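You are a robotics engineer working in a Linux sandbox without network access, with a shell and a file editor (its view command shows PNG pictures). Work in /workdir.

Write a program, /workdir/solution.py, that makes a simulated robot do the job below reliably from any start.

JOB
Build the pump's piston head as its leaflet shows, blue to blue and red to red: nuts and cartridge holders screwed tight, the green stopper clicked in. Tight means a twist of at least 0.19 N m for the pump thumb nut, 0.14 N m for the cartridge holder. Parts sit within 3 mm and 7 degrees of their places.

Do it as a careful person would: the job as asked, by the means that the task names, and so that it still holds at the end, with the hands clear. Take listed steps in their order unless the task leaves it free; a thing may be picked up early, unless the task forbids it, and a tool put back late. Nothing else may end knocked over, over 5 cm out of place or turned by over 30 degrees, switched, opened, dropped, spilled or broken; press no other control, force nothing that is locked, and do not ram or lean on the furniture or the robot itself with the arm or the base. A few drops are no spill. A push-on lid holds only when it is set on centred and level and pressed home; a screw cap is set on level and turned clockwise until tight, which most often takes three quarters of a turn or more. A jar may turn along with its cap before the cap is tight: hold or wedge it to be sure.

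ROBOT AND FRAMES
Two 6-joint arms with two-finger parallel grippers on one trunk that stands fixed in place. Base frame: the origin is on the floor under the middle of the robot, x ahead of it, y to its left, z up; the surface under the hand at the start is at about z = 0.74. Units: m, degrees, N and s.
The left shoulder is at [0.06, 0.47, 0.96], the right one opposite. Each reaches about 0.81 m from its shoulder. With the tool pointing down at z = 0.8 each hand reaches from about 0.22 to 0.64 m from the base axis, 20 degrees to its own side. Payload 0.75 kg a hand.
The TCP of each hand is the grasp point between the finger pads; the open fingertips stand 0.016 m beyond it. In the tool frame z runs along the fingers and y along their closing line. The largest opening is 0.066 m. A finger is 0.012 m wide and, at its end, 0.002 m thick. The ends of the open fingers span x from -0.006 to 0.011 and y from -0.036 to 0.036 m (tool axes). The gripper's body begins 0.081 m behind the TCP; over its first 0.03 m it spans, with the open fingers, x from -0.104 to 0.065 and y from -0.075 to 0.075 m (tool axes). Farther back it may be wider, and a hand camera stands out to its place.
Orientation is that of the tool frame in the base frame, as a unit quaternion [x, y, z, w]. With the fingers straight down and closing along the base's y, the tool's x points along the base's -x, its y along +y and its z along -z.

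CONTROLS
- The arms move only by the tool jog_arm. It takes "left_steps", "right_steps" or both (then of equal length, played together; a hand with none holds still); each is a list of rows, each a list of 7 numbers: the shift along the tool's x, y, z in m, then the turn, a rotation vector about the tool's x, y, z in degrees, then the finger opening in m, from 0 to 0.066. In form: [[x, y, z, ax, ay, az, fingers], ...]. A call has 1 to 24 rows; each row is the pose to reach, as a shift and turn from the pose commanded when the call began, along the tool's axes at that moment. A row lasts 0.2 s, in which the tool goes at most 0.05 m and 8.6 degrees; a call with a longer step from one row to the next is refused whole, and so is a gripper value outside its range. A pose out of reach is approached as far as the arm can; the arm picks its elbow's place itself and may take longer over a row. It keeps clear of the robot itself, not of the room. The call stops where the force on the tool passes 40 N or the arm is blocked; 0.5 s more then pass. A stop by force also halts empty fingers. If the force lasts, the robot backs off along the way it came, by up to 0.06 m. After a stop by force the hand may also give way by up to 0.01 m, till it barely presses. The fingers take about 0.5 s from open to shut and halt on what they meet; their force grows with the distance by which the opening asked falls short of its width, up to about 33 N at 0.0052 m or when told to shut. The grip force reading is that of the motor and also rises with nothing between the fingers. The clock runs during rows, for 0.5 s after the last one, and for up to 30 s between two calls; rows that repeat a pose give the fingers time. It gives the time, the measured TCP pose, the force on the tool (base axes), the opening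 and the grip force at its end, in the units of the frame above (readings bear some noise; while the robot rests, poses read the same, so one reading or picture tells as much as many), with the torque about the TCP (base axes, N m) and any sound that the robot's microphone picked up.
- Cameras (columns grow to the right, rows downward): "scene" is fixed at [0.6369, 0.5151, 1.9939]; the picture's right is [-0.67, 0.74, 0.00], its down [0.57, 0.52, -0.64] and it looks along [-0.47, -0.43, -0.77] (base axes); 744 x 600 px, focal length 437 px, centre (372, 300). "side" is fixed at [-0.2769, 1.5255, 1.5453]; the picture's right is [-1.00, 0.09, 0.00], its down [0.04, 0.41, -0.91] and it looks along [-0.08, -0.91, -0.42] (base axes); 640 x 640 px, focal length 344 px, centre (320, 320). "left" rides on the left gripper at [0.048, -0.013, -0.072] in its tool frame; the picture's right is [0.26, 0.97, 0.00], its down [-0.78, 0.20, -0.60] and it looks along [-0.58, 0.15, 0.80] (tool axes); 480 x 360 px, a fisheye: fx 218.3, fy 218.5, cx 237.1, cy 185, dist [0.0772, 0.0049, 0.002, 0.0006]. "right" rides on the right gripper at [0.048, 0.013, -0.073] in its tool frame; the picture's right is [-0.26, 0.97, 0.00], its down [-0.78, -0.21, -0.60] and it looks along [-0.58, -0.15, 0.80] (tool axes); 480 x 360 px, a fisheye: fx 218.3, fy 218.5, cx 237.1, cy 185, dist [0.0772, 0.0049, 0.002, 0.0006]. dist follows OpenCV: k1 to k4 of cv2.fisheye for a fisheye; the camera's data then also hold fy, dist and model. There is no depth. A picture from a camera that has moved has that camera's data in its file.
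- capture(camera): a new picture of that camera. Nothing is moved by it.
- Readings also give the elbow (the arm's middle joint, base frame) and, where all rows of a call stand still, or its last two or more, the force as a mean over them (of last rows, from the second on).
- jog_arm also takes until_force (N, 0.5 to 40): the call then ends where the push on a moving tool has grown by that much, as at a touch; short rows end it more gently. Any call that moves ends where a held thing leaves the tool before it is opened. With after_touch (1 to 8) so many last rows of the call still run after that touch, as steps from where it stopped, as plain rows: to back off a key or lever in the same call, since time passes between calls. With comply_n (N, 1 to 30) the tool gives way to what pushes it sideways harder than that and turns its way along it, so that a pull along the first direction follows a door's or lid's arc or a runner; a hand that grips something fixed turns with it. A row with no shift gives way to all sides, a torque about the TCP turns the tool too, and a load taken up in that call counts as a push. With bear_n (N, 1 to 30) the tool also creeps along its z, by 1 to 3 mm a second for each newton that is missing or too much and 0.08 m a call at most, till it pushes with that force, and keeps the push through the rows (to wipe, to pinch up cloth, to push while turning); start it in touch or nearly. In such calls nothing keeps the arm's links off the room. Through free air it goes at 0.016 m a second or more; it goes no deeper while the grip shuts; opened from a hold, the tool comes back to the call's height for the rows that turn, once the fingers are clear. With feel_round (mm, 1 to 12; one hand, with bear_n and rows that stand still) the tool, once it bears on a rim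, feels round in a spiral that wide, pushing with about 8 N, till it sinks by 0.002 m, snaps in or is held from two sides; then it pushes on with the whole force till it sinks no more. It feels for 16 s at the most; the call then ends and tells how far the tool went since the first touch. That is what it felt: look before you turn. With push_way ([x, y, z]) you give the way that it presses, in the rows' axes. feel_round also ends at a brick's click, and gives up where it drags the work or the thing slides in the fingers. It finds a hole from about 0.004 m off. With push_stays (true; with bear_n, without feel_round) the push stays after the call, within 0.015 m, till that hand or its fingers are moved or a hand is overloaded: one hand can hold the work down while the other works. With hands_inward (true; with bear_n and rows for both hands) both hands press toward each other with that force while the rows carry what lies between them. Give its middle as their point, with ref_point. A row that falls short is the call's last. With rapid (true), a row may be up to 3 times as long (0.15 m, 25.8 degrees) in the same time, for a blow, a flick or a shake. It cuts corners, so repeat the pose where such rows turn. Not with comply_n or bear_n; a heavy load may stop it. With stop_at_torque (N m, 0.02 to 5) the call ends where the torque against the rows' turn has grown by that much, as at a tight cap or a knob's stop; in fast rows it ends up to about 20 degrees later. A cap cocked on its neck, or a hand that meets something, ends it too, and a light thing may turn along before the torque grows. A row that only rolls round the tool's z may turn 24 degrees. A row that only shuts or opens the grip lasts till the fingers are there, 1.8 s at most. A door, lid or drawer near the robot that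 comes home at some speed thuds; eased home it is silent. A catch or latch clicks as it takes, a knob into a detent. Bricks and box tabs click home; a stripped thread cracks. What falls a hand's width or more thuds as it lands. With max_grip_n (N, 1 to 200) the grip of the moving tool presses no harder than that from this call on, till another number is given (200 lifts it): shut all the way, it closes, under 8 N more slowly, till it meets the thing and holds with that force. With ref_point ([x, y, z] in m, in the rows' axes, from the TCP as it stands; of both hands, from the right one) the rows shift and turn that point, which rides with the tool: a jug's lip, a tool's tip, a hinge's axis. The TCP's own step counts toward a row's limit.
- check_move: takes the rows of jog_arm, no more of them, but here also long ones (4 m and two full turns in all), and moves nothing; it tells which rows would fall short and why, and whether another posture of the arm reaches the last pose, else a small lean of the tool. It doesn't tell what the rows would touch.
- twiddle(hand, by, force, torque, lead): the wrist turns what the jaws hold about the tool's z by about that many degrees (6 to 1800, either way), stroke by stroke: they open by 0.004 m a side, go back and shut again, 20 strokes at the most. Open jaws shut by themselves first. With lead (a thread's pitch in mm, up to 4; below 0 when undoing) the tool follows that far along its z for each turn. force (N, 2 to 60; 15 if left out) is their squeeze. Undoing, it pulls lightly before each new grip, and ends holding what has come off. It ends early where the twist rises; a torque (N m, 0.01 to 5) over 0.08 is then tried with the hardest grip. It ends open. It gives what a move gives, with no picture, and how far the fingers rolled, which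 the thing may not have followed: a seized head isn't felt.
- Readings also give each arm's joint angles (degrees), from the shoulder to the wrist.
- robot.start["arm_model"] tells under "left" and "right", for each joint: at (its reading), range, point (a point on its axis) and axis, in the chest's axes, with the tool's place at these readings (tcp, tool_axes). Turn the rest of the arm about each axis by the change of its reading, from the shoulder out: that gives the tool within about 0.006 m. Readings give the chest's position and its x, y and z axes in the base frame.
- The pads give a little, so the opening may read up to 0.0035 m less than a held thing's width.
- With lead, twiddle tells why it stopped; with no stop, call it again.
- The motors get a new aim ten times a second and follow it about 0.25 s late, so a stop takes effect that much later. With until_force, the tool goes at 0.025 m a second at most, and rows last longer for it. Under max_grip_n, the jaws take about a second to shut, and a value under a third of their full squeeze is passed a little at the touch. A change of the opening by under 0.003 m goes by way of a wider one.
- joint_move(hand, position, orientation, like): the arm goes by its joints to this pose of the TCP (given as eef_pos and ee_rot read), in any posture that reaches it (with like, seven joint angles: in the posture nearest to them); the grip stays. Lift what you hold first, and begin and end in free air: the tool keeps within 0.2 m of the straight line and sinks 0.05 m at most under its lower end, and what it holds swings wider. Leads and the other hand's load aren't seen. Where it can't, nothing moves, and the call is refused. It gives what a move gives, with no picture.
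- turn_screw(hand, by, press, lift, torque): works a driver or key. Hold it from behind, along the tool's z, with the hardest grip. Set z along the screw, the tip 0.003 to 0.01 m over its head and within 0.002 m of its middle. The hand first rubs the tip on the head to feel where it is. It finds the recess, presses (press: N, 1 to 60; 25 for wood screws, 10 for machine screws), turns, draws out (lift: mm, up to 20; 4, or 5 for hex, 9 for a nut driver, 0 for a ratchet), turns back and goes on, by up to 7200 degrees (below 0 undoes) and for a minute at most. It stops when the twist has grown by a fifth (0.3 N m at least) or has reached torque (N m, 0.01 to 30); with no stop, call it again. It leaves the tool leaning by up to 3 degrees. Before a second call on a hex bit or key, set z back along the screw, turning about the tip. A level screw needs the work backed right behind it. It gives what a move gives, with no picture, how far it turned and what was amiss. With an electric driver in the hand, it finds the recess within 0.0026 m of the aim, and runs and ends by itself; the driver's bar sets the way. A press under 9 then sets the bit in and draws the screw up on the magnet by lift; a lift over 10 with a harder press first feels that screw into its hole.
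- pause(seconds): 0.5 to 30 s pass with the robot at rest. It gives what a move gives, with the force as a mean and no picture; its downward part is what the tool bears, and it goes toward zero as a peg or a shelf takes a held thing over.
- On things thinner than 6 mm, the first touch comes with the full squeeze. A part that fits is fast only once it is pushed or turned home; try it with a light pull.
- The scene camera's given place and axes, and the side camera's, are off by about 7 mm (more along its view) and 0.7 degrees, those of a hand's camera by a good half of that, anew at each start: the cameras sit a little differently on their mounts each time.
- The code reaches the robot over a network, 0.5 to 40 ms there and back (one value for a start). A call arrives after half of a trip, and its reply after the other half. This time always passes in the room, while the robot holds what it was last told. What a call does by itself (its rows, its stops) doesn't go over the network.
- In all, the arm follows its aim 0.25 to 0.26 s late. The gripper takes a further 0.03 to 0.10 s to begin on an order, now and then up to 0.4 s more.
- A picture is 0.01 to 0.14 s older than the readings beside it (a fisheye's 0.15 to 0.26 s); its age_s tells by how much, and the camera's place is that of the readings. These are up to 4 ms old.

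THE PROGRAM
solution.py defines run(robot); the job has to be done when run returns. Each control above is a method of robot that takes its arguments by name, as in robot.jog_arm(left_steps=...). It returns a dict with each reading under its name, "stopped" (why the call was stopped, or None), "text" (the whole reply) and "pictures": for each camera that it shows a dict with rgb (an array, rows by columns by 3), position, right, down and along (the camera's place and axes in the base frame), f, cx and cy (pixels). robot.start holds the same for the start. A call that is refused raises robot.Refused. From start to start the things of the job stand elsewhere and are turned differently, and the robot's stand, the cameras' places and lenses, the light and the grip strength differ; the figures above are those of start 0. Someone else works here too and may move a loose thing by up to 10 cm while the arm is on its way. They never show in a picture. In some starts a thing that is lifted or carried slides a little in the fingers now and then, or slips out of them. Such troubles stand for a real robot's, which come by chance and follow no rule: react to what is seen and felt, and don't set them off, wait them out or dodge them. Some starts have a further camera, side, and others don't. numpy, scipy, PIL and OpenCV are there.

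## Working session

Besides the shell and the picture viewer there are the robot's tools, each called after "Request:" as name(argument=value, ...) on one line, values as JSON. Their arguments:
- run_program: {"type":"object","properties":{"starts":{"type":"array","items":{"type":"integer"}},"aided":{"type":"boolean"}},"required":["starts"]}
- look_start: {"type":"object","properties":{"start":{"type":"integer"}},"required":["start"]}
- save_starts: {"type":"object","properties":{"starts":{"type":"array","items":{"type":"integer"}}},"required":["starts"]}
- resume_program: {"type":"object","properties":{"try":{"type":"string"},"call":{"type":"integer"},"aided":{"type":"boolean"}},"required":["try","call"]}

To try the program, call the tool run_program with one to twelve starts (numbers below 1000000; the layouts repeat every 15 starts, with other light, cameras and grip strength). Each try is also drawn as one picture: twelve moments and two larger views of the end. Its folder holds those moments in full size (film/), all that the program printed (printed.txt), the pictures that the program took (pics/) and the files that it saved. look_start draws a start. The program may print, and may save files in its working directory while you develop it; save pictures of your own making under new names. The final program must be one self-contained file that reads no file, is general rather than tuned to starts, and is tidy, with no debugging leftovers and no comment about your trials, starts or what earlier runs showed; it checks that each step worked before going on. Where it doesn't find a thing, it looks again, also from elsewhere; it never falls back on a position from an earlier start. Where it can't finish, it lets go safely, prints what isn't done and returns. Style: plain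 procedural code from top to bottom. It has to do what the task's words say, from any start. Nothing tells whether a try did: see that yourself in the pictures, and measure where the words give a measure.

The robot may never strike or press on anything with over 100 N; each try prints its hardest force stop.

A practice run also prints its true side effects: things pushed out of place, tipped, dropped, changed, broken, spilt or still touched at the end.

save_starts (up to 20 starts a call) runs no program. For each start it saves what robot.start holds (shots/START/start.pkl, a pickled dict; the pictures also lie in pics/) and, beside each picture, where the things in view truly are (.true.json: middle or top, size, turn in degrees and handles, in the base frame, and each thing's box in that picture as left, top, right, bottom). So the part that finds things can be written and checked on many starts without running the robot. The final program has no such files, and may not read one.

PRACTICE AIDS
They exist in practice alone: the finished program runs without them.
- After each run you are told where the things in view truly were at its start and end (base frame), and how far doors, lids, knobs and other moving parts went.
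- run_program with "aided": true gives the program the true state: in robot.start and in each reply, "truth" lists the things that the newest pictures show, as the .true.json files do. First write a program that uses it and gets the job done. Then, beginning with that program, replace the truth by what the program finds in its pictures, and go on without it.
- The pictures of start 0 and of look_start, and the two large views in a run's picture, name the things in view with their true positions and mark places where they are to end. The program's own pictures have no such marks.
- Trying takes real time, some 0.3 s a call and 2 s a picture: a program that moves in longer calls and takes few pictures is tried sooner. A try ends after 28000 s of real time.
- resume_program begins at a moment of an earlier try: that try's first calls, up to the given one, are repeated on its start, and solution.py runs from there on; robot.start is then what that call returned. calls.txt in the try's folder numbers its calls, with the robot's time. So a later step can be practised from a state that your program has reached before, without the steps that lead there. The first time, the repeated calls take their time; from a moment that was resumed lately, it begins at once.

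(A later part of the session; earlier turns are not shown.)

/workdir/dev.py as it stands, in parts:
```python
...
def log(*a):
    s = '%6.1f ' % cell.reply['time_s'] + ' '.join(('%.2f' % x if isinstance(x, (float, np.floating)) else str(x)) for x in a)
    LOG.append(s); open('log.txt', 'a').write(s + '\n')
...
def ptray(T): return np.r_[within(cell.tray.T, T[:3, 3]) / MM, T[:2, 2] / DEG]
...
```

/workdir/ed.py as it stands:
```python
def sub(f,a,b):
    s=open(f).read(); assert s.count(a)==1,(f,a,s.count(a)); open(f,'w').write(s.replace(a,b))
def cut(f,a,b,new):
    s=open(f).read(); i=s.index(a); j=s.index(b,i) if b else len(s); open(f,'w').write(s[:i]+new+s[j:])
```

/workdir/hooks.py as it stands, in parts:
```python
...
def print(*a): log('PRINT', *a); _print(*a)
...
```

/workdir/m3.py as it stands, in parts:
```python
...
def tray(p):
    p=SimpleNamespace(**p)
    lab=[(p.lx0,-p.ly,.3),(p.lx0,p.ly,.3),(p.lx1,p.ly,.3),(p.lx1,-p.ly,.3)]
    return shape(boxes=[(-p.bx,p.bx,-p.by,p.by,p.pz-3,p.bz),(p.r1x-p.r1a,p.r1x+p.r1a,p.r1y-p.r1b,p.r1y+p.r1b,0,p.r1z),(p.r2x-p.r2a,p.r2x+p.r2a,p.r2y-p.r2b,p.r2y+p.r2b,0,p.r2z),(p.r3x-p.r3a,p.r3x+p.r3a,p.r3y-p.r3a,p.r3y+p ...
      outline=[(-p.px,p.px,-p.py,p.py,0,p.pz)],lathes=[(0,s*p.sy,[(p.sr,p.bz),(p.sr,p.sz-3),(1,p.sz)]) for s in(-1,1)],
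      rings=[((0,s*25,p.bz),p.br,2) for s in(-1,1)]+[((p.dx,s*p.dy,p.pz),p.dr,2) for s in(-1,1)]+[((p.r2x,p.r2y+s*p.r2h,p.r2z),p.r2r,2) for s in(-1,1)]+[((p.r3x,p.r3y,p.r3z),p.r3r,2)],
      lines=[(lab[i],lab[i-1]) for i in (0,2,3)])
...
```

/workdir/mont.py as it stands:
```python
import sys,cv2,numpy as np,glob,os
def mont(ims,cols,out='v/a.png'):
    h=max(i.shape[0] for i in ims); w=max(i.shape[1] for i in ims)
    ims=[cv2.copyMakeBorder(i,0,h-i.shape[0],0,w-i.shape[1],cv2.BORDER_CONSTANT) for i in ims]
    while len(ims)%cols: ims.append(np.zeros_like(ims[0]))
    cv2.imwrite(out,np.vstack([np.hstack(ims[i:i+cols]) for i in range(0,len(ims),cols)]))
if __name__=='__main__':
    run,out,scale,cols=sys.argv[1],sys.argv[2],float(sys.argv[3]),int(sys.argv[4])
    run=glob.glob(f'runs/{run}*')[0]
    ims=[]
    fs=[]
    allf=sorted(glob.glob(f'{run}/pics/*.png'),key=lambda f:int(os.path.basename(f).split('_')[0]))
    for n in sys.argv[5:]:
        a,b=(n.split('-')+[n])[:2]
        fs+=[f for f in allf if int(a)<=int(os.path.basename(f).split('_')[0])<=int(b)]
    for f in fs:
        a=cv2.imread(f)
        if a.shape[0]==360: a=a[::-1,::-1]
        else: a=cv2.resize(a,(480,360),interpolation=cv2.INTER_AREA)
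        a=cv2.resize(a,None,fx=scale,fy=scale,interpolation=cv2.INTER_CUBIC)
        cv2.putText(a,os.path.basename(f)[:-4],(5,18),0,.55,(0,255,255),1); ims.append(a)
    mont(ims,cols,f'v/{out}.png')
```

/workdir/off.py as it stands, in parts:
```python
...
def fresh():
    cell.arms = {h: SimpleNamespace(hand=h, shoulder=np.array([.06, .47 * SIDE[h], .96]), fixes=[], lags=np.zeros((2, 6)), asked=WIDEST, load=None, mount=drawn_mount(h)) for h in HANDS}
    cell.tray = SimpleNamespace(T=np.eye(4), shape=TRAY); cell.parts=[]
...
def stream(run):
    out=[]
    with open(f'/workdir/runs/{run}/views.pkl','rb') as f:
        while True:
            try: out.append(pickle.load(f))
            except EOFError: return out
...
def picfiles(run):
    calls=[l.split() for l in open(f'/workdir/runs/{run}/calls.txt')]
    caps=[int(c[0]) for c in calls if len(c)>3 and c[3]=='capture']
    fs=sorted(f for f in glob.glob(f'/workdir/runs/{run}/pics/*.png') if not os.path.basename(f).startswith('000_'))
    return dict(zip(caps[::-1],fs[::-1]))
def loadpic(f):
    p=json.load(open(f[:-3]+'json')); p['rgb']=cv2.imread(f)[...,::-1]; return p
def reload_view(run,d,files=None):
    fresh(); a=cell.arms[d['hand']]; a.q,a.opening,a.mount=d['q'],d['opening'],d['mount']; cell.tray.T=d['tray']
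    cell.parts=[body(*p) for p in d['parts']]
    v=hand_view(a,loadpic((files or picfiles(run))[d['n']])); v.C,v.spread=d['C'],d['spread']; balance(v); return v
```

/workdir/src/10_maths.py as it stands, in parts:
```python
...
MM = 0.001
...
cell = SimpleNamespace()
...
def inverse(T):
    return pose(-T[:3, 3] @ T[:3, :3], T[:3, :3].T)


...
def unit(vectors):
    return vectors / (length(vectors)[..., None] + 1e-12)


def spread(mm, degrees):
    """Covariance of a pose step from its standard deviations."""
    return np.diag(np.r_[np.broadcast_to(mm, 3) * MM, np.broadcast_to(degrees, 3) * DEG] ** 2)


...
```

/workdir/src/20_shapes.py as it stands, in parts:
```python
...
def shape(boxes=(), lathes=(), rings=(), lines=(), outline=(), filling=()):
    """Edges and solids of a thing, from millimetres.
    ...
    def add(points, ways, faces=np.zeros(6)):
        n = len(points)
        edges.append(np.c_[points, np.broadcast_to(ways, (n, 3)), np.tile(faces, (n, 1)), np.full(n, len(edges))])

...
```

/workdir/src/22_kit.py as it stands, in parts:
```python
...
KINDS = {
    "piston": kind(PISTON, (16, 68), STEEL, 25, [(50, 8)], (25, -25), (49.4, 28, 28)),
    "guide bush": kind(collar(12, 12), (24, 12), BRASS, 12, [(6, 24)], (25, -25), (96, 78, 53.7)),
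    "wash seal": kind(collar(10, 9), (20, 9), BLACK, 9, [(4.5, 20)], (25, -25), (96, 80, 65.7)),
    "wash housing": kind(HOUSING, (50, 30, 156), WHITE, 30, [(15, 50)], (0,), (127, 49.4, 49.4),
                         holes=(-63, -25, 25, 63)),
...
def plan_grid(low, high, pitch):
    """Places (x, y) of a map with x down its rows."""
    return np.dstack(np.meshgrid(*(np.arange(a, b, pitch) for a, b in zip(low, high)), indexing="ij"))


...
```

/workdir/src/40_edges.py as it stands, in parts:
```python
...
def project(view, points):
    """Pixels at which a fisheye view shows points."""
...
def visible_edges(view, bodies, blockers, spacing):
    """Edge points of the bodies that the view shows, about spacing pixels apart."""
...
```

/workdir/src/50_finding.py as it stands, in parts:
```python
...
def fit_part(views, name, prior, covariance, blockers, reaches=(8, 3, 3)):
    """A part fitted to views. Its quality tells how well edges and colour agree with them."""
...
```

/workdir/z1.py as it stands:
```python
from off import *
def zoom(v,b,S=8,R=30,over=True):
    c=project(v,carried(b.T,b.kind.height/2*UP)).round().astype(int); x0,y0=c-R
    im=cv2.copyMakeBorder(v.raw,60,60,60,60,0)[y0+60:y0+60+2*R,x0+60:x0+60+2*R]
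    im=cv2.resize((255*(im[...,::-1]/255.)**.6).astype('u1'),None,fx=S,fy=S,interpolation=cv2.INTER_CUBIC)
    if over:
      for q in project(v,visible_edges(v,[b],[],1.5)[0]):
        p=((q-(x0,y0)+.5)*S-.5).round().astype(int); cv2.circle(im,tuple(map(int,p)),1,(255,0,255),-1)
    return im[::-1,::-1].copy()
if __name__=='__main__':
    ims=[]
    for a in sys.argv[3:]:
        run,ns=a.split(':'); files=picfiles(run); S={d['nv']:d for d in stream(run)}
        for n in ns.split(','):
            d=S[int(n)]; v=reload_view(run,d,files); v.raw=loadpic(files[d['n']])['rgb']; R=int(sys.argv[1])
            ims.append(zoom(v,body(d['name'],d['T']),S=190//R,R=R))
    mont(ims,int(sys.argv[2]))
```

View /workdir/v/a.png

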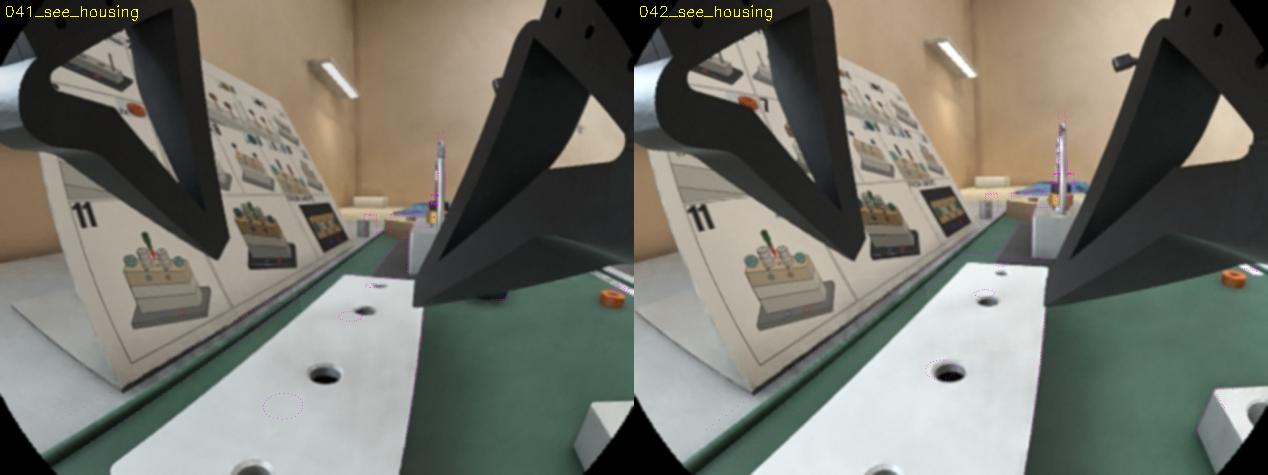

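```bash
cd /workdir; awk '/FIT pump head/{c++} c==1' runs/018_start47/log.txt | grep -v "stops so far\|twist" | sed 's/  */ /g' | cut -c1-165 | head -75
```

```text
 257.5 FIT pump head 0.00
 257.5 TAKE pump head right cost 9.51 direct False from [ 27.09 -271.93 0.2 -0.23 0.37] lean 15 q [ 28. 53. 60. 4. 52. -17.] to [-120. -118.]
 267.9 see v37 cam 0.73/191 fits 0.78/0.77 0.78/0.77 moved [-0.69 -0.2 -0.19 0.21 -0.16 -0.27]
 269.6 glide [ 1.17 0.32 1.78 0.04 -0.35 0.12] F [2.4 1.7 2.7] w 65.9
 270.5 steer [-0.45 0.21 0.86 0.06 0.16 -0.23] F [-6.9 -3.8 1.8] w 65.9
 271.8 gripped 33 N [-0.36 0. 0.76 0.06 0.16 -0.25] F [-9.1 -5.4 3.8] w 49.6
 276.6 hold v38 cam 0.73/395 fits 0.71/0.43 0.71/0.43 0.71/0.43 moved [ 0.04 -0.26 -0.1 0.26 -0.38 -0.07] camjump [-0.49 0.77 0.57] at [-122.77 -118.61 17.12 0.04 0.
 278.1 glide [-1.56 -1.83 -3.04 -0.36 0.22 0.35] F [-6.8 -7. 0.3] w 49.6
 278.1 hold v39 cam 0.71/374 fits 0.70/0.56 0.71/0.56 0.71/0.57 moved [ 0. -0.02 0.03 0. -0.07 -0.01] camjump [-0.32 0.36 -0.33] at [-121.94 -119.61 2.65 0.17 0.28]
 279.1 press [-120.8 -118.98 0.65 -0.11 0.18] F [-7.1 -8.3 6.7] w 49.6
 282.3 see v40 cam 0.75/471 fits 0.83/0.81 0.83/0.81 moved [-0.77 -1.46 0.63 -0.06 -0.16 0.08]
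 282.3 TAKE pump head left cost 3.23 direct True from [-120.77 -119.46 0.63 -0.16 0.06] lean 35 q [-41. 64. 44. -37. 68. 92.] to [0. 0.]
 293.2 see v41 cam 0.83/183 fits 0.78/0.76 0.78/0.76 moved [ 0.63 0.69 -0.48 -0.1 0.2 0.03]
 294.9 glide [-0.38 -0.07 0.43 0.08 -0.24 -0.71] F [ 2.6 -2.9 2.7] w 65.9
 296.2 gripped 33 N [-0.85 -0.12 1.51 -0.3 0.14 -0.64] F [-7.7 7.5 5.6] w 49.6
 297.3 TEXT 231 jog_arm stopped in row 5 (left hand): the force on the tool passed its limit at 40 N (the readings are from after the stop); the commanded pose is no
 298.7 guess [-130.37 -99.29 74.69 -20.29 -24.35] F [ 5.2 -2.5 -1.3] w 49.6
 298.7 PRINT Looking again, as the left arm was stopped: stopped in row 5 (left hand): the force on the tool passed its limit at 40 N (the readings are from after th
 299.8 guess [-131.55 -98.27 84.2 -20.57 -24.14] F [ 12.2 -10.8 -7.1] w 49.6
 299.8 PRINT Looking again, as the left arm was stopped: it fell short.
 304.1 hold v42 cam 0.97/66 fits 0.71/0.68 0.72/0.68 0.72/0.68 moved [-0.2 -0.32 -0.12 -0.04 0.11 -0.01] camjump [-0.58 -0.31 0.91] at [-119.74 -119.55 28.55 -0.3 0.
 306.0 glide [-2.08 2.52 -4.71 0.43 0.26 -0.91] F [-11.4 10.4 1.8] w 49.6
 306.0 hold v43 cam 0.88/55 fits 0.69/0.66 0.70/0.66 0.70/0.66 moved [-0.06 -0.05 0.04 -0.08 0.11 -0.01] camjump [ 0.95 -0.04 -0.66] at [-121.28 -115.42 0.67 0.19 -0
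 307.0 press [-120.43 -116.79 0.2 0.19 -0.08] F [-10.3 12.1 5.5] w 49.6
 310.0 see v44 cam 0.84/204 fits 0.77/0.75 0.78/0.76 moved [-0.01 1. 0.1 -0.15 0.2 -0.55]
 354.9 GUIDE pump head 6 0.41 0.25 [-0.17 0.01 79.56 -0.25 0.05]
 354.9 STOCK missing [] pump head 0.73 [-120 -117 0 0 0]; stopper 0.54 [ -21 -150 0 0 0]; inlet cartridge 0.54 [ -56 -397 -6 0 0]; outlet cartridge 0.54 [ -81 -325 0
 354.9 TAKE pump head left cost 2.67 direct True from [-120.17 -117.38 0.33 -0.4 0.02] lean 30 q [-43. 64. 42. -31. 69. 88.] to [0. 0.]
 372.1 see v45 cam 0.81/171 fits 0.78/0.76 0.78/0.76 moved [ 0.17 0.47 -0.23 -0.24 0.45 -0.06]
 373.7 glide [ 0.23 0.54 -1.27 0.27 0.04 -0.37] F [-12.7 12.1 2.9] w 65.5
 375.0 gripped 33 N [ 0.67 0.21 0.26 0.11 -0.04 -0.31] F [-7. 6.4 4. ] w 49.6
 378.9 hold v46 cam 0.93/57 fits 0.63/0.60 0.64/0.60 0.63/0.60 moved [-0.17 0.08 0.25 0.14 0.4 0.02] camjump [-0.19 -0.01 0.27] at [ -1.25 4.07 138.98 1.39 -1.07]
 380.4 glide [-0.11 1.04 -4.46 0.54 0.31 -0.36] F [18.7 -9.6 -2.6] w 49.6
 380.4 hold v47 cam 0.94/58 fits 0.61/0.57 0.61/0.58 0.61/0.57 moved [ 0.05 -0.01 -0.02 0. -0.05 0.03] camjump [0.38 0.39 0.32] at [ 0.22 1.59 128.84 0.32 -0.53]
 381.5 press [ -0.09 0.98 115.63 1.22 -0.67] F [-9.5 4.8 -3.1] w 49.6
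 382.6 sink 10 [ -0.33 1.55 100.93 1.46 -1.09] F [ 0.9 -0.3 0.6] w 49.6
 383.9 sink 15 [-0.87 1.15 83.52 1.34 -1.3 ] F [ 0.8 -1.1 1. ] w 49.6
 385.1 sink 7 [ 0.19 0.45 79.24 1.02 -1.05] F [ 2.8 0.1 11.3] w 49.6
 385.1 WORKED pump head calls 4 reached 47.76 of 47.00 q [-30. 54. 47. -24. 70. 69.]
 388.2 SEATED pump head v48 cam 0.79/220 fits 0.78/0.76 0.57/0.56 [ 0.75 0.27 -0.73 -0.32 0.55 -0.08]
 388.2 STATE 301
 388.2 FIT thumb nut 0.06
 388.2 TAKE thumb nut left cost 0.35 direct True from [-194.81 -107.7 0.02 -0.01 -0.01] lean 15 q [-56. 47. 75. -5. 44. 17.] to [-0. 63.]
 392.5 see v49 cam 0.68/208 fits 0.79/0.79 0.79/0.79 moved [-0.5 -0.11 0.79 -0.02 0.32 0.01]
 394.1 glide [ 0.13 0.27 -0.53 0.07 0.07 -0.24] F [ 1. -1.7 3.9] w 39.5
 395.5 gripped 34 N [-0.43 0.2 -0.02 -0. 0.34 -0.29] F [-3.9 5.5 4.4] w 23.9
 399.6 hold v50 cam 0.69/628 fits 0.87/0.86 0.87/0.86 0.87/0.86 moved [ 0.42 -0.1 -0.19 0.42 0.31 0.03] camjump [ 0.47 0. -0.49] at [ 0.32 64.41 144.39 0.8 -0.57]
 401.2 glide [ 0.18 -0.28 1.31 -0.13 0.19 -0.01] F [10.8 -6.8 1.2] w 23.9
 401.2 hold v51 cam 0.69/621 fits 0.85/0.84 0.85/0.84 0.85/0.84 moved [ 0.05 -0.04 0.03 -0.21 -0.27 -0. ] camjump [ 0.67 0.09 -0.15] at [ 0.87 62.76 134.2 0.06 0.45]
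 402.2 steer [-0.01 -1.34 0.29 -0.58 0.29 0.05] F [-2.1 1.5 1.8] w 23.9
 403.2 steer [ 0.3 -0.65 0.18 -0.41 0.19 0.01] F [-2.3 2.4 2. ] w 23.9
 404.1 steer [ 0.09 0.33 -0.16 -0.15 0.24 -0.03] F [-4.8 2.9 0.3] w 23.9
 405.0 press [ -0.36 62.95 125.05 0.64 0.13] F [-3.8 2.9 3.5] w 23.9
 405.9 press [ -0.03 62.74 124.65 0.58 0.16] F [-3.7 1.4 3.4] w 23.9
 406.9 press [ -0.15 62.98 121.12 0.77 -0.08] F [-1.1 0.8 2.1] w 23.4
 406.9 WORKED thumb nut calls 3 reached 5.88 of 7.30 q [-33. 41. 60. 3. 66. -2.]
 410.0 SEATED thumb nut v52 cam 0.71/639 fits 0.41/0.39 0.85/0.85 0.85/0.85 0.84/0.84 [ 0.32 -0.31 5.41 -0.05 0.53 -0. ]
 410.0 STROKES left 25.00 [ 50. -110.]
 411.6 SEATED thumb nut v53 cam 0.69/623 fits 0.33/0.32 0.82/0.82 0.82/0.82 0.82/0.82 [ 0.45 0.24 5.27 0.01 0.06 -0. ]
 413.2 glide [-0.17 0.7 -0.63 -0.06 0.07 0.09] F [ 2.7 -1.7 4. ] w 42.4
 492.4 TEXT 351 jog_arm stopped in row 9 (left hand): the torque grew by the amount asked; the commanded pose is now the measured one
 495.1 guess [ 2.17 65.65 122.14 -7.72 -22.79] F [1.5 0.2 0.1] w 23.2
 495.1 SNUG
 496.4 guess [ 2.52 65.52 120.86 -7.61 -22.91] F [ 9.9 -4.9 1.1] w 38.2
 502.2 SEATED thumb nut v54 cam 0.70/628 fits 0.80/0.79 0.80/0.80 0.28/0.27 0.24/0.21 [-0.06 0.21 -0.23 -0.32 0.61 -0. ]
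 503.9 glide [-0.63 0.52 -1.25 -0.06 0.25 -0.13] F [ 1.5 -1.4 4.2] w 42.2
 511.3 TIGHT True goal 0.47 steps 6
 516.5 SEATED thumb nut v55 cam 0.71/632 fits 0.80/0.80 0.79/0.79 [ 0.18 -0.02 -0.63 -0.19 0.32 -0. ]
 516.5 STATE 368
 516.5 FIT thumb nut -0.06
 516.5 TAKE thumb nut left cost 1.67 direct True from [-151.97 214.17 -0.17 0.02 -0.02] lean 30 q [ -8. 30. 116. -45. 45. 128.] to [ 0. -63.]
 520.8 see v56 cam 0.81/258 fits 0.07/0.04 0.17/0.11 moved [0. 0. 0. 0. 0. 0.]
 520.8 gripped 0 N [ 3.35 4.08 34.43 -0.18 -0.77 0.05] F [-1.6 -0.9 2.4] w 50.2
 520.8 PRINT Looking again, as the thumb nut is not where it was expected.
 565.1 GUIDE thumb nut 5 0.20 0.12 [ -0.16 -62.91 116.7 -0.66 0.69]
```

```bash
cd /workdir; cat > lg.sh <<'E'
# lg.sh run t0 t1 [width]
awk -v a=$2 -v b=$3 '$1+0>=a && $1+0<=b' runs/$1/log.txt | grep -v "stops so far\|STATE" | sed 's/  */ /g; s/\[ /[/g; s/camjump \[[^]]*\] //; s/\(\.[0-9]\)[0-9]\([] ]\)/\1\2/g' | cut -c1-${4:-140}
E
bash lg.sh 018_start47 583 740; echo; bash lg.sh 018_start48 1010 1355 | grep -v "^[0-9.]* \(steer\|glide\)" | head -70
```

```text
 583.8 hold v58 cam 0.75/433 fits 0.28/0.2 0.92/0.8 0.92/0.8 moved [2.3 -1.4 0.8 1.7 -0.8 0.4] at [1.3 -64.4 147.0 -0.2 -1.6]
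 585.3 glide [-0.8 -1.1 -0.8 -0.0 0.3 -0.4] F [14. -12.4 0. ] w 23.2
 585.3 hold v59 cam 0.71/467 fits 0.92/0.8 0.92/0.8 0.92/0.8 moved [0.0 0.0 -0.0 0.1 -0.0 0.0] at [0.0 -63.3 132.2 0.5 -0.1 ]
 586.3 press [-0.0 -63.7 125.5 0.4 -0. ] F [2.7 -2.4 2.9] w 23.2
 587.3 press [0. -62.5 123.2 0.4 -0.3] F [1.6 -1.6 2.1] w 23.2
 588.2 press [0.0 -63.3 120.6 0.6 -0.1] F [2.1 -0.6 2.6] w 23.2
 588.2 WORKED thumb nut calls 3 reached 6.3 of 7.3 q [-42. 47. 53. 2. 51. -1.]
 591.3 SEATED thumb nut v60 cam 0.79/399 fits 0.32/0.2 0.86/0.8 0.86/0.8 0.85/0.8 [0.4 0.2 5.1 -0.7 0.5 -0. ]
 591.3 STROKES left 40.0 [10. -90.]
 592.8 SEATED thumb nut v61 cam 0.77/278 fits 0.28/0.2 0.82/0.8 0.82/0.8 0.24/0.2 [0.4 0.0 5.0 -0.3 0.8 -0. ]
 594.4 glide [0.0 0.5 0.4 0.0 0.1 -0.0] F [2.3 -1.8 4.4] w 42.2
 598.8 twist 0.2 tz 0.1 [-2.3 -65.9 124.9] az -91 w 23.2
 603.3 twist 0.2 tz 0.1 [-5.0 -66.8 123.4] az -92 w 23.2
 607.8 twist 0.1 tz 0.1 [-7.1 -68.8 123.0] az -92 w 24.9
 612.3 twist 0.1 tz 0.1 [-7.4 -68.6 122.0] az -92 w 23.2
 616.8 twist -0.0 tz 0.1 [-10.7 -73.0 122.3] az -92 w 23.2
 621.9 twist -0.1 tz 0.1 [-14.5 -75.5 120.2] az -92 w 23.2
 626.9 twist -0.2 tz 0.1 [-20. -79.4 121.4] az -92 w 23.0
 631.9 twist -0.4 tz 0.2 [-26.2 -84.9 120.1 ] az -93 w 21.5
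 635.2 PRINT Looking again, as the left hand doesn't hold the thumb nut.
 657.1 unlocated 0.4 155.71
 658.9 unlocated 0.3 315.96
 677.9 unlocated 0.3 183.18
 679.5 unlocated 0.3 198.10
 679.5 GUIDE thumb nut 6 0.2 0.1 [0.0 -62.8 113.8 -0.1 0.4]
 679.5 STOCK missing ['thumb nut'] stopper 0.4 [-21 -150 0 0 0]; inlet cartridge 0.5 [-56 -398 -6 0 0]; outlet cartridge 0.5 [-81 -325 0 0 0
 726.8 unlocated 0.2 177.26
 726.8 GUIDE thumb nut 6 0.2 0.1 [0.2 -63.0 118.5 0.5 -0.5 ]
 726.8 STOCK missing ['thumb nut'] stopper 0.5 [-21 -150 0 0 0]; inlet cartridge 0.5 [-56 -398 -6 0 0]; outlet cartridge 0.5 [-81 -326 -1 0 
 726.8 PRINT Looking again, as no loose thumb nut is to be seen.

1010.7 hold v87 cam 0.84/408 fits 0.68/0.6 0.72/0.6 0.72/0.6 moved [0.2 -1.0 0.4 -1.6 -0.1 0.0] at [0.0 0.2 117.9 -0.2 1.1 ]
1011.7 press [-0.5 -0.0 113.3 0.0 1.1] F [-5.6 4.1 2.4] w 12.5
1012.6 press [0.4 -1.0 113.0 -0.2 1.3] F [3.4 -1. 5.2] w 12.2
1013.6 press [0.4 -1.0 112.9 -0.1 1.3] F [-13.3 6.7 2.7] w 12.2
1016.6 press [0.2 -0.1 113.1 0.3 0.1] F [-12.4 7.2 2.4] w 12.2
1017.5 press [0.3 -0.3 113.0 0.3 0.1] F [-1. -0.2 6.4] w 12.2
1020.5 press [1.1 0.4 113.2 0.5 -0.1] F [-12.9 8.5 2.7] w 12.2
1021.4 press [1.3 0.0 113.1 0.5 0. ] F [-3.8 2.8 3.2] w 12.2
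1026.2 press [-2.4 1.3 113.2 0.5 -0.3] F [-13.2 7.7 2.1] w 12.2
1027.2 press [-1.6 0.3 113.1 0.3 -0.2] F [-1.7 0.4 3.5] w 12.2
1028.1 press [-1.2 0.1 112.9 0.4 -0.2] F [-13. 6.8 3.7] w 12.2
1030.1 press [0.4 -1.5 113.1 0.1 -0.3] F [-11.7 7.2 2.4] w 12.2
1031.1 press [0.5 -1.6 113.0 0.2 -0.3] F [-11. 7.4 3.2] w 12.2
1032.0 press [0.4 -1.7 113.0 0.1 -0.3] F [-14.1 7.2 1.9] w 12.2
1034.0 press [1.9 1.2 112.7 0.4 -0.1] F [-6.7 5.6 2.3] w 12.2
1035.1 press [2.2 0.8 112.7 0.1 -0.1] F [-4.1 2.8 3.2] w 12.2
1036.1 press [1.7 0.8 112.5 0.2 -0.1] F [-1.7 2. 4.3] w 12.2
1039.0 press [-0.1 -0.0 113.0 0.2 0.0] F [-12. 6.7 1.9] w 12.2
1040.0 press [-0.5 -0.4 112.8 0.5 0.2] F [-13.2 8.6 2.8] w 12.2
1042.9 press [1.8 -1.3 112.9 0.3 -0.1] F [-1.9 0.9 3.2] w 12.2
1043.8 press [2.6 -2.2 113.0 0.1 0.0] F [0.4 -1. 4.7] w 12.2
1046.8 press [0.1 2.4 113.3 0.1 0.0] F [2.1 -0.7 3.7] w 12.2
1047.7 press [-0.1 2.3 113.1 0.4 0.0] F [-13.1 8. 2.1] w 12.2
1048.7 press [-0.2 2.4 113.1 0.5 0.0] F [-12.8 7.5 1.6] w 12.2
1048.7 WORKED stopper calls 39 reached 0.8 of 8.0 q [-30. 48. 49. -35. 64. 59.]
1049.8 hold v88 cam 0.85/361 fits 0.70/0.6 0.76/0.7 0.76/0.7 moved [-0.7 -0.0 0.5 -0.5 0.3 -0.2] at [-0.5 3.3 134.2 0.8 0.3]
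1051.0 hold v89 cam 0.85/393 fits 0.70/0.6 0.74/0.7 0.75/0.7 moved [-0.1 0.7 -0.0 0.5 0.0 -0.0] at [-0.0 1.6 133.8 -0.0 -0.7]
1052.6 hold v90 cam 0.85/384 fits 0.72/0.6 0.73/0.6 0.69/0.6 moved [-0.1 1.3 -0.4 1.9 0.4 -0.1] at [0.0 1.9 118.6 0.2 -2.3]
1054.5 press [0.5 0.1 112.6 0.7 -2.0] F [-3.9 3.8 3.4] w 12.2
1055.5 press [0.7 -0.2 112.6 0.6 -1.9] F [2.9 -1.5 5.3] w 12.2
1056.4 press [0.8 -0.4 112.5 0.6 -1.9 ] F [1.4 -0.5 5.3] w 12.2
1059.4 press [0.2 -0.3 112.8 0.2 -0.1] F [-10.4 4.7 2.9] w 12.2
1060.3 press [0.3 -0.4 112.8 0.0 -0.1] F [-2.9 1.5 3.7] w 12.2
1061.2 press [0.2 -0.4 112.8 0.2 -0.1] F [-12.4 6.7 2.8] w 12.2
1065.1 press [1.3 -0.3 112.9 0.5 -0.1] F [-5.5 3.1 3.2] w 12.2
1066.0 press [1.4 -0.5 112.8 0.5 -0.1] F [-11.8 7.2 2.7] w 12.2
1069.0 press [-0.5 0.8 113.2 0.1 -0.0] F [-11.1 5.1 1.9] w 12.2
1069.9 press [-0.7 0.7 113.1 0.4 -0.0] F [-12.6 7.7 2.2] w 12.2
1070.8 press [-0.8 0.7 113.0 0.4 -0.0] F [-12.5 6.9 2.4] w 12.2
1073.8 TEXT 717 jog_arm stopped in row 1 (left hand): the held thing left the tool; the commanded pose is now the measured one
1074.5 guess [-0.5 3.2 162.6 2.4 -36.7] F [-5.4 3.7 -0.8] w 0.0
1074.5 PRINT Looking again, as the left arm was stopped: stopped in row 1 (left hand): the held thing left the tool; the commanded pose is n
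1120.5 GUIDE stopper 6 0.3 0.2 [0. -0.1 106.2 -1.2 -1.3]
1120.5 STOCK missing ['stopper'] 
1164.0 GUIDE stopper 6 0.3 0.2 [-0.2 -0.2 112.3 -1.9 -1.0]
1164.0 STOCK missing ['stopper'] 
1164.0 PRINT Looking again, as no loose stopper is to be seen.
1210.8 GUIDE stopper 5 0.3 0.2 [0.0 -0.0 111.1 -0.8 -1.4]
1210.8 STOCK missing ['stopper'] 
1254.8 GUIDE stopper 6 0.3 0.2 [-0.1 -0.1 112.6 -0.8 -1.0]
1254.8 STOCK missing [] stopper 0.3 [125 19 7 -55 -15]
1254.8 TAKE stopper left cost inf direct True from [125.1 18.7 7.1 -55.3 -14.8] lean -60 q [-50. 93. 11. 81. 124. -19.] to [0. 0.]
1254.8 gripped 0 N [-275.2 464.8 212.3 -90.7 -2.8 10.2] F [3.6 1.6 0.2] w 66.1
1254.8 PRINT Looking again, as no hand can get the stopper to its place.
1302.1 GUIDE stopper 6 0.3 0.2 [0. -0.0 105.1 -1.1 -1.4]
1302.1 STOCK missing ['stopper'] 
1346.2 GUIDE stopper 6 0.3 0.2 [-0.1 -0.1 112.5 -3.0 -0.6]
1346.2 STOCK missing ['stopper'] 
1346.2 PRINT Gave up, as no loose stopper is to be seen. Not done: stopper.
1354.8 END real 2252.6 cpu 56.25
```

```bash
cd /workdir; ls runs/018_start47/stock*; python3 - <<'E'
from off import *
fresh()
fs=sorted(glob.glob('runs/018_start47/stock_*.pkl'),key=lambda f:int(f.split('_')[-1][:-4]))
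for f in fs[:6]:
    s=pickle.load(open(f,'rb')); cell.tray.T=s['tray']
    print(f[-8:],*[ptray(v[2]@inverse(v[4])).round() for v in s['views'][:3]])
E
awk '$2+0>594 && $2+0<604' runs/018_start47/calls.txt | cut -c1-420; sed -n 1,3p runs/018_start47/calls.txt | cut -c1-200;  grep -h TEXT runs/018*/log.txt | sed 's/^.*TEXT [0-9]* //; s/[0-9.]\+/#/g' | sort | uniq -c
```

```text
runs/018_start47/stock_282.pkl
runs/018_start47/stock_410.pkl
runs/018_start47/stock_42.pkl
runs/018_start47/stock_487.pkl
runs/018_start47/stock_525.pkl
runs/018_start47/stock_565.pkl
runs/018_start47/stock_603.pkl
runs/018_start47/stock_643.pkl
runs/018_start47/stock_681.pkl
runs/018_start47/stock_721.pkl
runs/018_start47/stock_759.pkl
k_42.pkl [-78. 237. 219.  -4.  -3.] [-89.  43. 178.  -4.   3.] [-212.   35.  175.   -4.    3.]
_282.pkl [-86. 194. 178.  -5.   2.] [-87.  41. 179.  -4.   3.] [-210.   35.  176.   -3.    4.]
_410.pkl [-86. 193. 178.  -5.   2.] [-89.  41. 180.  -4.   3.] [-209.   37.  174.   -3.    4.]
_487.pkl [-86. 196. 179.  -5.   2.] [-88.  40. 179.  -4.   3.] [-210.   38.  173.   -3.    4.]
_525.pkl [-86. 196. 179.  -5.   2.] [-88.  40. 179.  -4.   3.] [-210.   38.  173.   -3.    4.]
_565.pkl [-86. 194. 180.  -5.   2.] [-90.  39. 181.  -4.   3.] [-210.   39.  174.   -3.    4.]
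430 594.4 s jog_arm
431 597.0 s jog_arm
432 598.8 s jog_arm
433 601.5 s jog_arm
434 603.3 s jog_arm
1 1.2 s joint_move
2 1.2 s capture
3 2.8 s joint_move
      4 jog_arm heard: snap
      2 jog_arm stopped in row # (left hand): the force on the tool passed its limit at # N (the readings are from after the stop); the commanded pose is now the measured one
      1 jog_arm stopped in row # (left hand): the held thing left the tool; the commanded pose is now the measured one
     12 jog_arm stopped in row # (left hand): the torque grew by the amount asked; the commanded pose is now the measured one
      3 jog_arm stopped in row # (right hand): the force on the tool passed its limit at # N (the readings are from after the stop); the commanded pose is now the measured one
      9 jog_arm stopped in row # (right hand): the torque grew by the amount asked; the commanded pose is now the measured one
    440 jog_arm stops so far: #, the hardest at # N
      4 joint_move stops so far: #, the hardest at # N
```

```bash
cd /workdir; for r in 45 46 52 53; do echo == $r; awk '/FIT stopper/{c++} c==1' runs/018_start$r/log.txt | grep "TAKE\|hold\|press\|sink\|heard\|SEATED" | sed 's/  */ /g; s/\[ /[/g; s/camjump \[[^]]*\] //; s/\(\.[0-9]\)[0-9]\([] ]\)/\1\2/g; s/ F \[.* \([-0-9.]*\) *\] w.*/ F\1/; s/^ *[0-9.]* //; s/press \[\([^ ]* [^ ]* [^ ]*\) [^]]*\]/[\1]/' | cut -c1-130 | paste -sd' ' | sed 's/ \(hold\|SEATED\)/\n\1/g'; done; python3 z1.py 62 4 018_start48:85,86,87,90 018_start45:$(grep -A12 "TAKE stopper" runs/018_start45/log.txt | grep -o " v[0-9]*" | tr -d ' v' | head -3 | paste -sd,),$(grep "SEATED stopper" runs/018_start45/log.txt | grep -o " v[0-9]*" | tr -d ' v')
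```

```text
== 45
TAKE stopper right cost 1.1 direct True from [81.7 -84.3 -0.1 -0.0 0.0] lean 30 q [30. 57. 51. 24. 51. -52.] to [0. 0.]
hold v79 cam 0.75/365 fits 0.74/0.6 0.63/0.5 0.65/0.5 moved [1.0 2.2 -0.1 2.0 -1.1 -0.1] at [0.4 2.8 140.5 -1.2 -2.3]
hold v80 cam 0.75/425 fits 0.69/0.6 0.68/0.6 0.68/0.6 moved [0.3 0.1 -0.0 0.2 -0.3 -0.0] at [0.5 -1.8 119.3 -0.3 0.2] [-0.1 -0.2 111.7] F0.6 [0.2 -0.9 107.9] F1.1 TEXT 547 jog_arm heard: snap sink 5 [0.9 -0.4 105.2 0.0 0.2] F13.5
SEATED stopper v81 cam 0.76/388 fits 0.67/0.6 0.45/0.4 [0.5 -0.2 -0.7 0.5 -0.5 0. ]
== 46
TAKE stopper left cost 0.9 direct True from [-109.6 -36.6 -0.4 -0.0 0.0] lean 30 q [-56. 43. 79. -5. 28. 8.] to [0. 0.]
hold v81 cam 0.78/449 fits 0.80/0.7 0.73/0.7 0.74/0.7 moved [1.2 -1.6 0.6 -1.8 -1.7 0.3] at [0.2 -0.0 133.9 -1.2 1.6]
hold v82 cam 0.78/484 fits 0.78/0.7 0.71/0.7 0.71/0.7 moved [0.5 -0.7 0.0 -0.8 -0.4 0.0] at [0.5 -0.5 117.1 -0.7 0.5] [0.8 -0.1 112.5] F3.9 [0.1 0.4 112.2] F [0.5 -0.5 111.5] F0.4 [0.8 -0.1 111.5] F3.6 [0.2 0.3 106.2] F-1.4 TEXT 604 jog_arm heard: snap sink 5 [0.7 0.4 105.2 0.2 -0.5] F7.3
SEATED stopper v83 cam 0.80/497 fits 0.74/0.7 0.53/0.5 [0.6 0.1 -0.9 -0.4 -0.1 -0. ]
== 52
TAKE stopper right cost 1.4 direct True from [-84.0 -235.8 -0.1 0.0 0.1] lean 30 q [45. 23. 118. -51. 32. 98.] to [0. 0.]
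hold v87 cam 0.80/392 fits 0.71/0.6 0.63/0.5 0.64/0.5 moved [2.1 2.4 -0.2 1.6 -1.6 -0.1] at [1.7 0.8 131.9 -1.6 -1.6]
hold v88 cam 0.77/418 fits 0.71/0.6 0.67/0.5 0.66/0.5 moved [0.8 1.0 -0.0 1.1 -0.9 -0.0] at [2.5 -0.3 120.2 -1.1 -0.9] [0.2 -0.8 112.9] F1.8 [0.4 -0.4 112.8] F3.3 [0.7 0.6 112.3] F1.6 [-0.2 -0.8 112.8] F2.8 [0.7 -0.1 112.8] F5.8 [1.3 -0.3 111.5] F-0.6 [1.4 -0.3 111.3] F [1.4 -0.3 111.2] F2.4 [-0.6 1.1 113.1] F1.1 [-0.3 1.4 113.] F8.4 [-0.8 0.6 113.0] F [0.3 -1.4 113.0] F3.4 [0.5 -2.5 111.4] F3.9 [0.2 -2.5 106.9] F2.2 TEXT 759 jog_arm heard: snap sink 5 [0.6 -2.6 105.2 -0.2 0.4] F
SEATED stopper v89 cam 0.78/414 fits 0.49/0.4 0.48/0.4 [0.1 -0.2 -0.6 -0.2 1.5 0. ]
== 53
TAKE stopper right cost 1.9 direct True from [-61.4 -262.0 16.4 -5.8 56.8] lean 40 q [50. 55. 69. -36. 88. -29.] to [0. 0.]
hold v79 cam 0.81/350 fits 0.80/0.6 0.79/0.6 0.78/0.6 moved [-0.4 2.8 -0.5 2. 0.0 0.0] at [0.4 2.0 132.9 -0.0 -2.1]
hold v80 cam 0.73/360 fits 0.75/0.5 0.78/0.5 0.78/0.5 moved [0.3 0.4 -0.2 -0. -0.1 -0.1 ] at [0.2 -1.2 119.1 -0.1 0.2] [-0.1 -0.4 114.2] F [0.0 -0.1 114.1] F4.3 [0.1 0.2 114.0] F6.4 [-0.4 -0.3 114.0] F4.6 [-0.2 -0.2 114.0] F3.4 [-0.1 0.0 114.0] F3.8 [1.7 0.5 113.9] F3.2 [1.7 0.6 113.9] F4.7 [1.5 0.1 114.0] F3.3 [-1.4 1.4 114.0] F5.1 [-0.9 1.8 113.9] F [-0.6 2.0 113.8] F7.3 [0.4 -1.0 114.0] F5.2 [0.6 -0.9 113.9] F6.6 [0.5 -0.9 113.9] F6.6 [1.2 2.4 112.7] F3.5 [1.5 1.1 109.6] F1.1 [0.9 1.4 107.5] F2.9 TEXT 606 jog_arm heard: snap sink 5 [1.1 1.6 107.1 0.7 -0. ] F5.1
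SEATED stopper v81 cam 0.88/367 fits 0.77/0.6 0.53/0.4 [0.2 0.1 0.0 0.6 0.0 -0. ]
```

View /workdir/v/a.png

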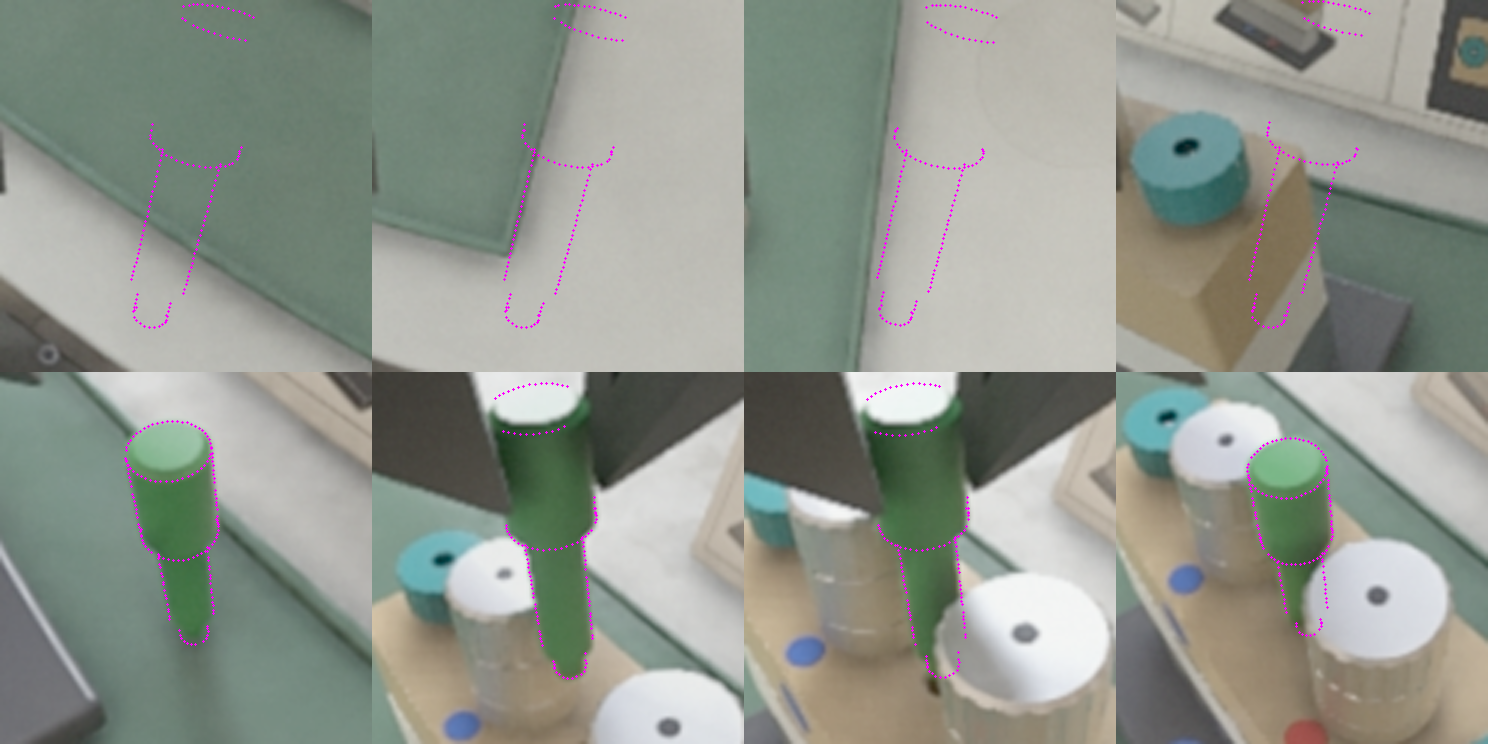

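```bash
cd /workdir; ls runs/018_start48/pics/*.png | wc -l; grep -c capture runs/018_start48/calls.txt; ls runs/018_start48/pics/*.png | sed -n '1,7p;$p' | xargs -n1 basename | paste -sd' '; sed -i 's/return dict(zip(caps\[::-1\],fs\[::-1\]))/return dict(zip(caps,fs)) if len(fs)>=195 else dict(zip(caps[::-1],fs[::-1]))/' off.py
cat > z4.py <<'E'
# rectified side views of a round part: python3 z4.py name tags cols RUN...
from off import *
name,tags,cols=sys.argv[1],sys.argv[2].split(','),int(sys.argv[3]); ims=[]; S=10
for run in sys.argv[4:]:
    files=picfiles(run); seen=set()
    for d in stream(run):
        if name in d['name'] and d['tag'] in tags and d['tag'] not in seen and d['n'] in files:
            v=reload_view(run,d,files); T=d['T']; k=KINDS[d['name']]
            f=fit_part([v],d['name'],T,spread(2,1),[cell.tray]+cell.parts,(4,3,3))
            if f.match<.45: continue
            seen.add(d['tag']); T=f.T; raw=loadpic(files[d['n']])['rgb']
            e=unit(np.cross(T[:3,2],v.C[:3,3]-T[:3,3])); W=int(k.radius/MM)+3; lo,hi=-int(k.radius/MM*1.3),int((k.height+1.3*k.radius)/MM)
            g=plan_grid((-hi,-W),(-lo,W),1/S)*MM; P=T[:3,3]-g[...,:1]*T[:3,2]+g[...,1:]*e; px=project(v,P).astype('f4')
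            im=(255*(cv2.remap(raw[...,::-1].copy(),px[...,0],px[...,1],cv2.INTER_CUBIC)/255.)**.7).astype('u1')
            pts=visible_edges(v,[f],[],2.5)[0]; n=np.cross(e,T[:3,2]); C=v.C[:3,3]; r=pts-C; X=C+r*(((T[:3,3]-C)@n)/(r@n))[:,None]-T[:3,3]
            for x,z in zip(X@e/MM,X@T[:3,2]/MM): cv2.circle(im,(int(round((x+W)*S)),int(round((hi-z)*S))),1,(255,0,255),-1)
            ims.append(im)
mont(ims,cols)
E
python3 z4.py stopper see,hold 8 018_start45 018_start46 018_start48 018_start53
```

```text
240
236
000_left.png 000_right.png 000_scene.png 000_side.png 002_left.png 004_right.png 008_left.png 999_right.png
```

View /workdir/v/a.png

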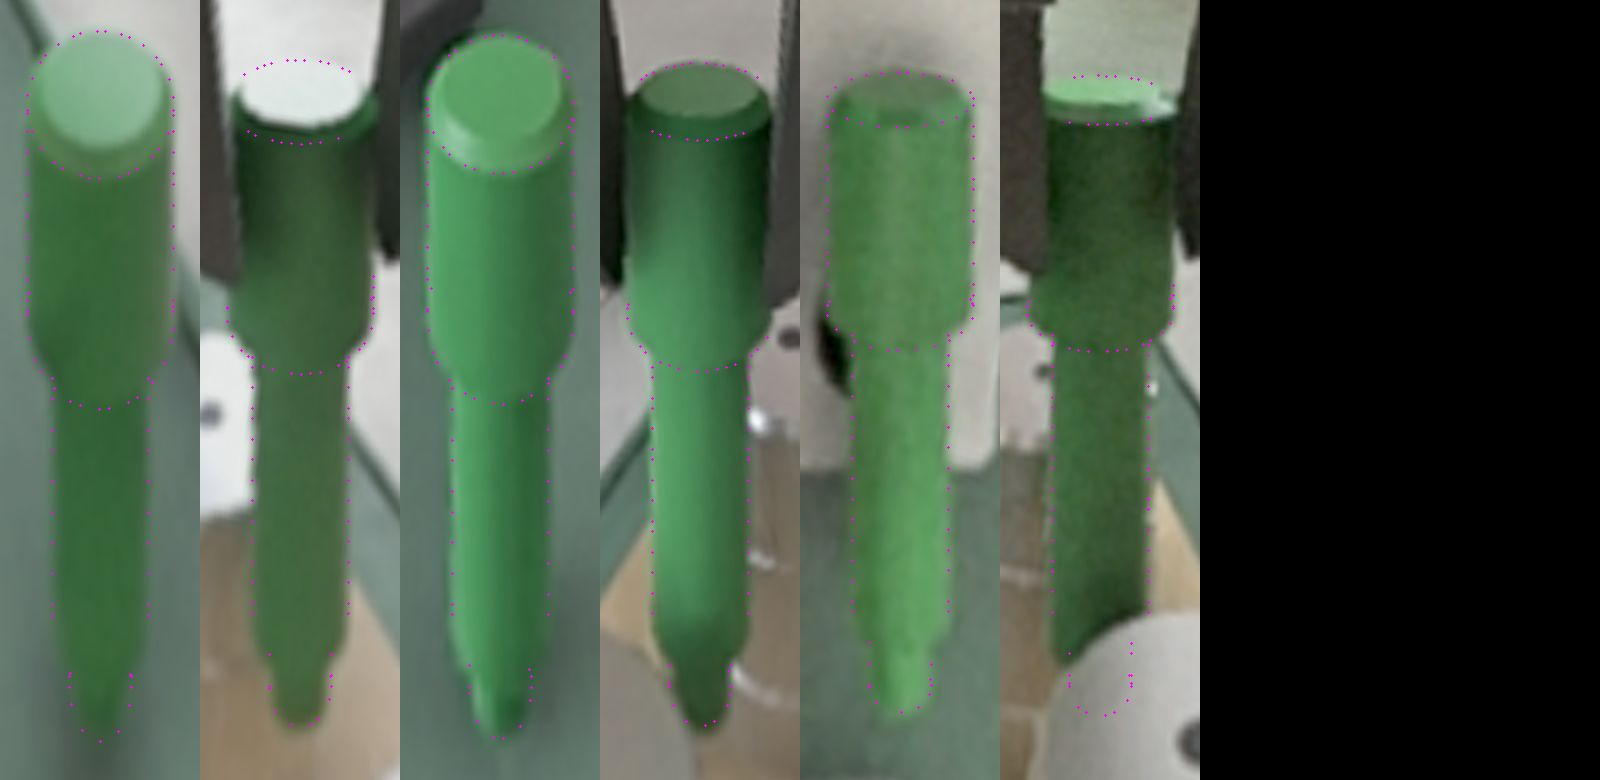

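```bash
cd /workdir; python3 - <<'E'
from ed import *
sub('off.py',"return dict(zip(caps,fs)) if len(fs)>=195 else dict(zip(caps[::-1],fs[::-1]))","fs.sort(key=lambda f:int(os.path.basename(f).split('_')[0]))\n    return dict(zip(caps[::-1],fs[::-1]))")
E
python3 z4.py holder see,hold,seat 6 018_start45 018_start46; cp v/a.png v/b.png; python3 z4.py "let cart" see,hold 11 018_start45 018_start46 018_start48 018_start52 018_start53; python3 - <<'E'
import cv2,numpy as np
a,b=cv2.imread('/workdir/v/a.png'),cv2.imread('/workdir/v/b.png'); w=min(a.shape[1],b.shape[1]); c=np.vstack([b[:,:w],a[:,:w]]); cv2.imwrite('/workdir/v/a.png',cv2.resize(c,None,fx=.8,fy=.8,interpolation=cv2.INTER_AREA))
E
```

```text
(no output)
```

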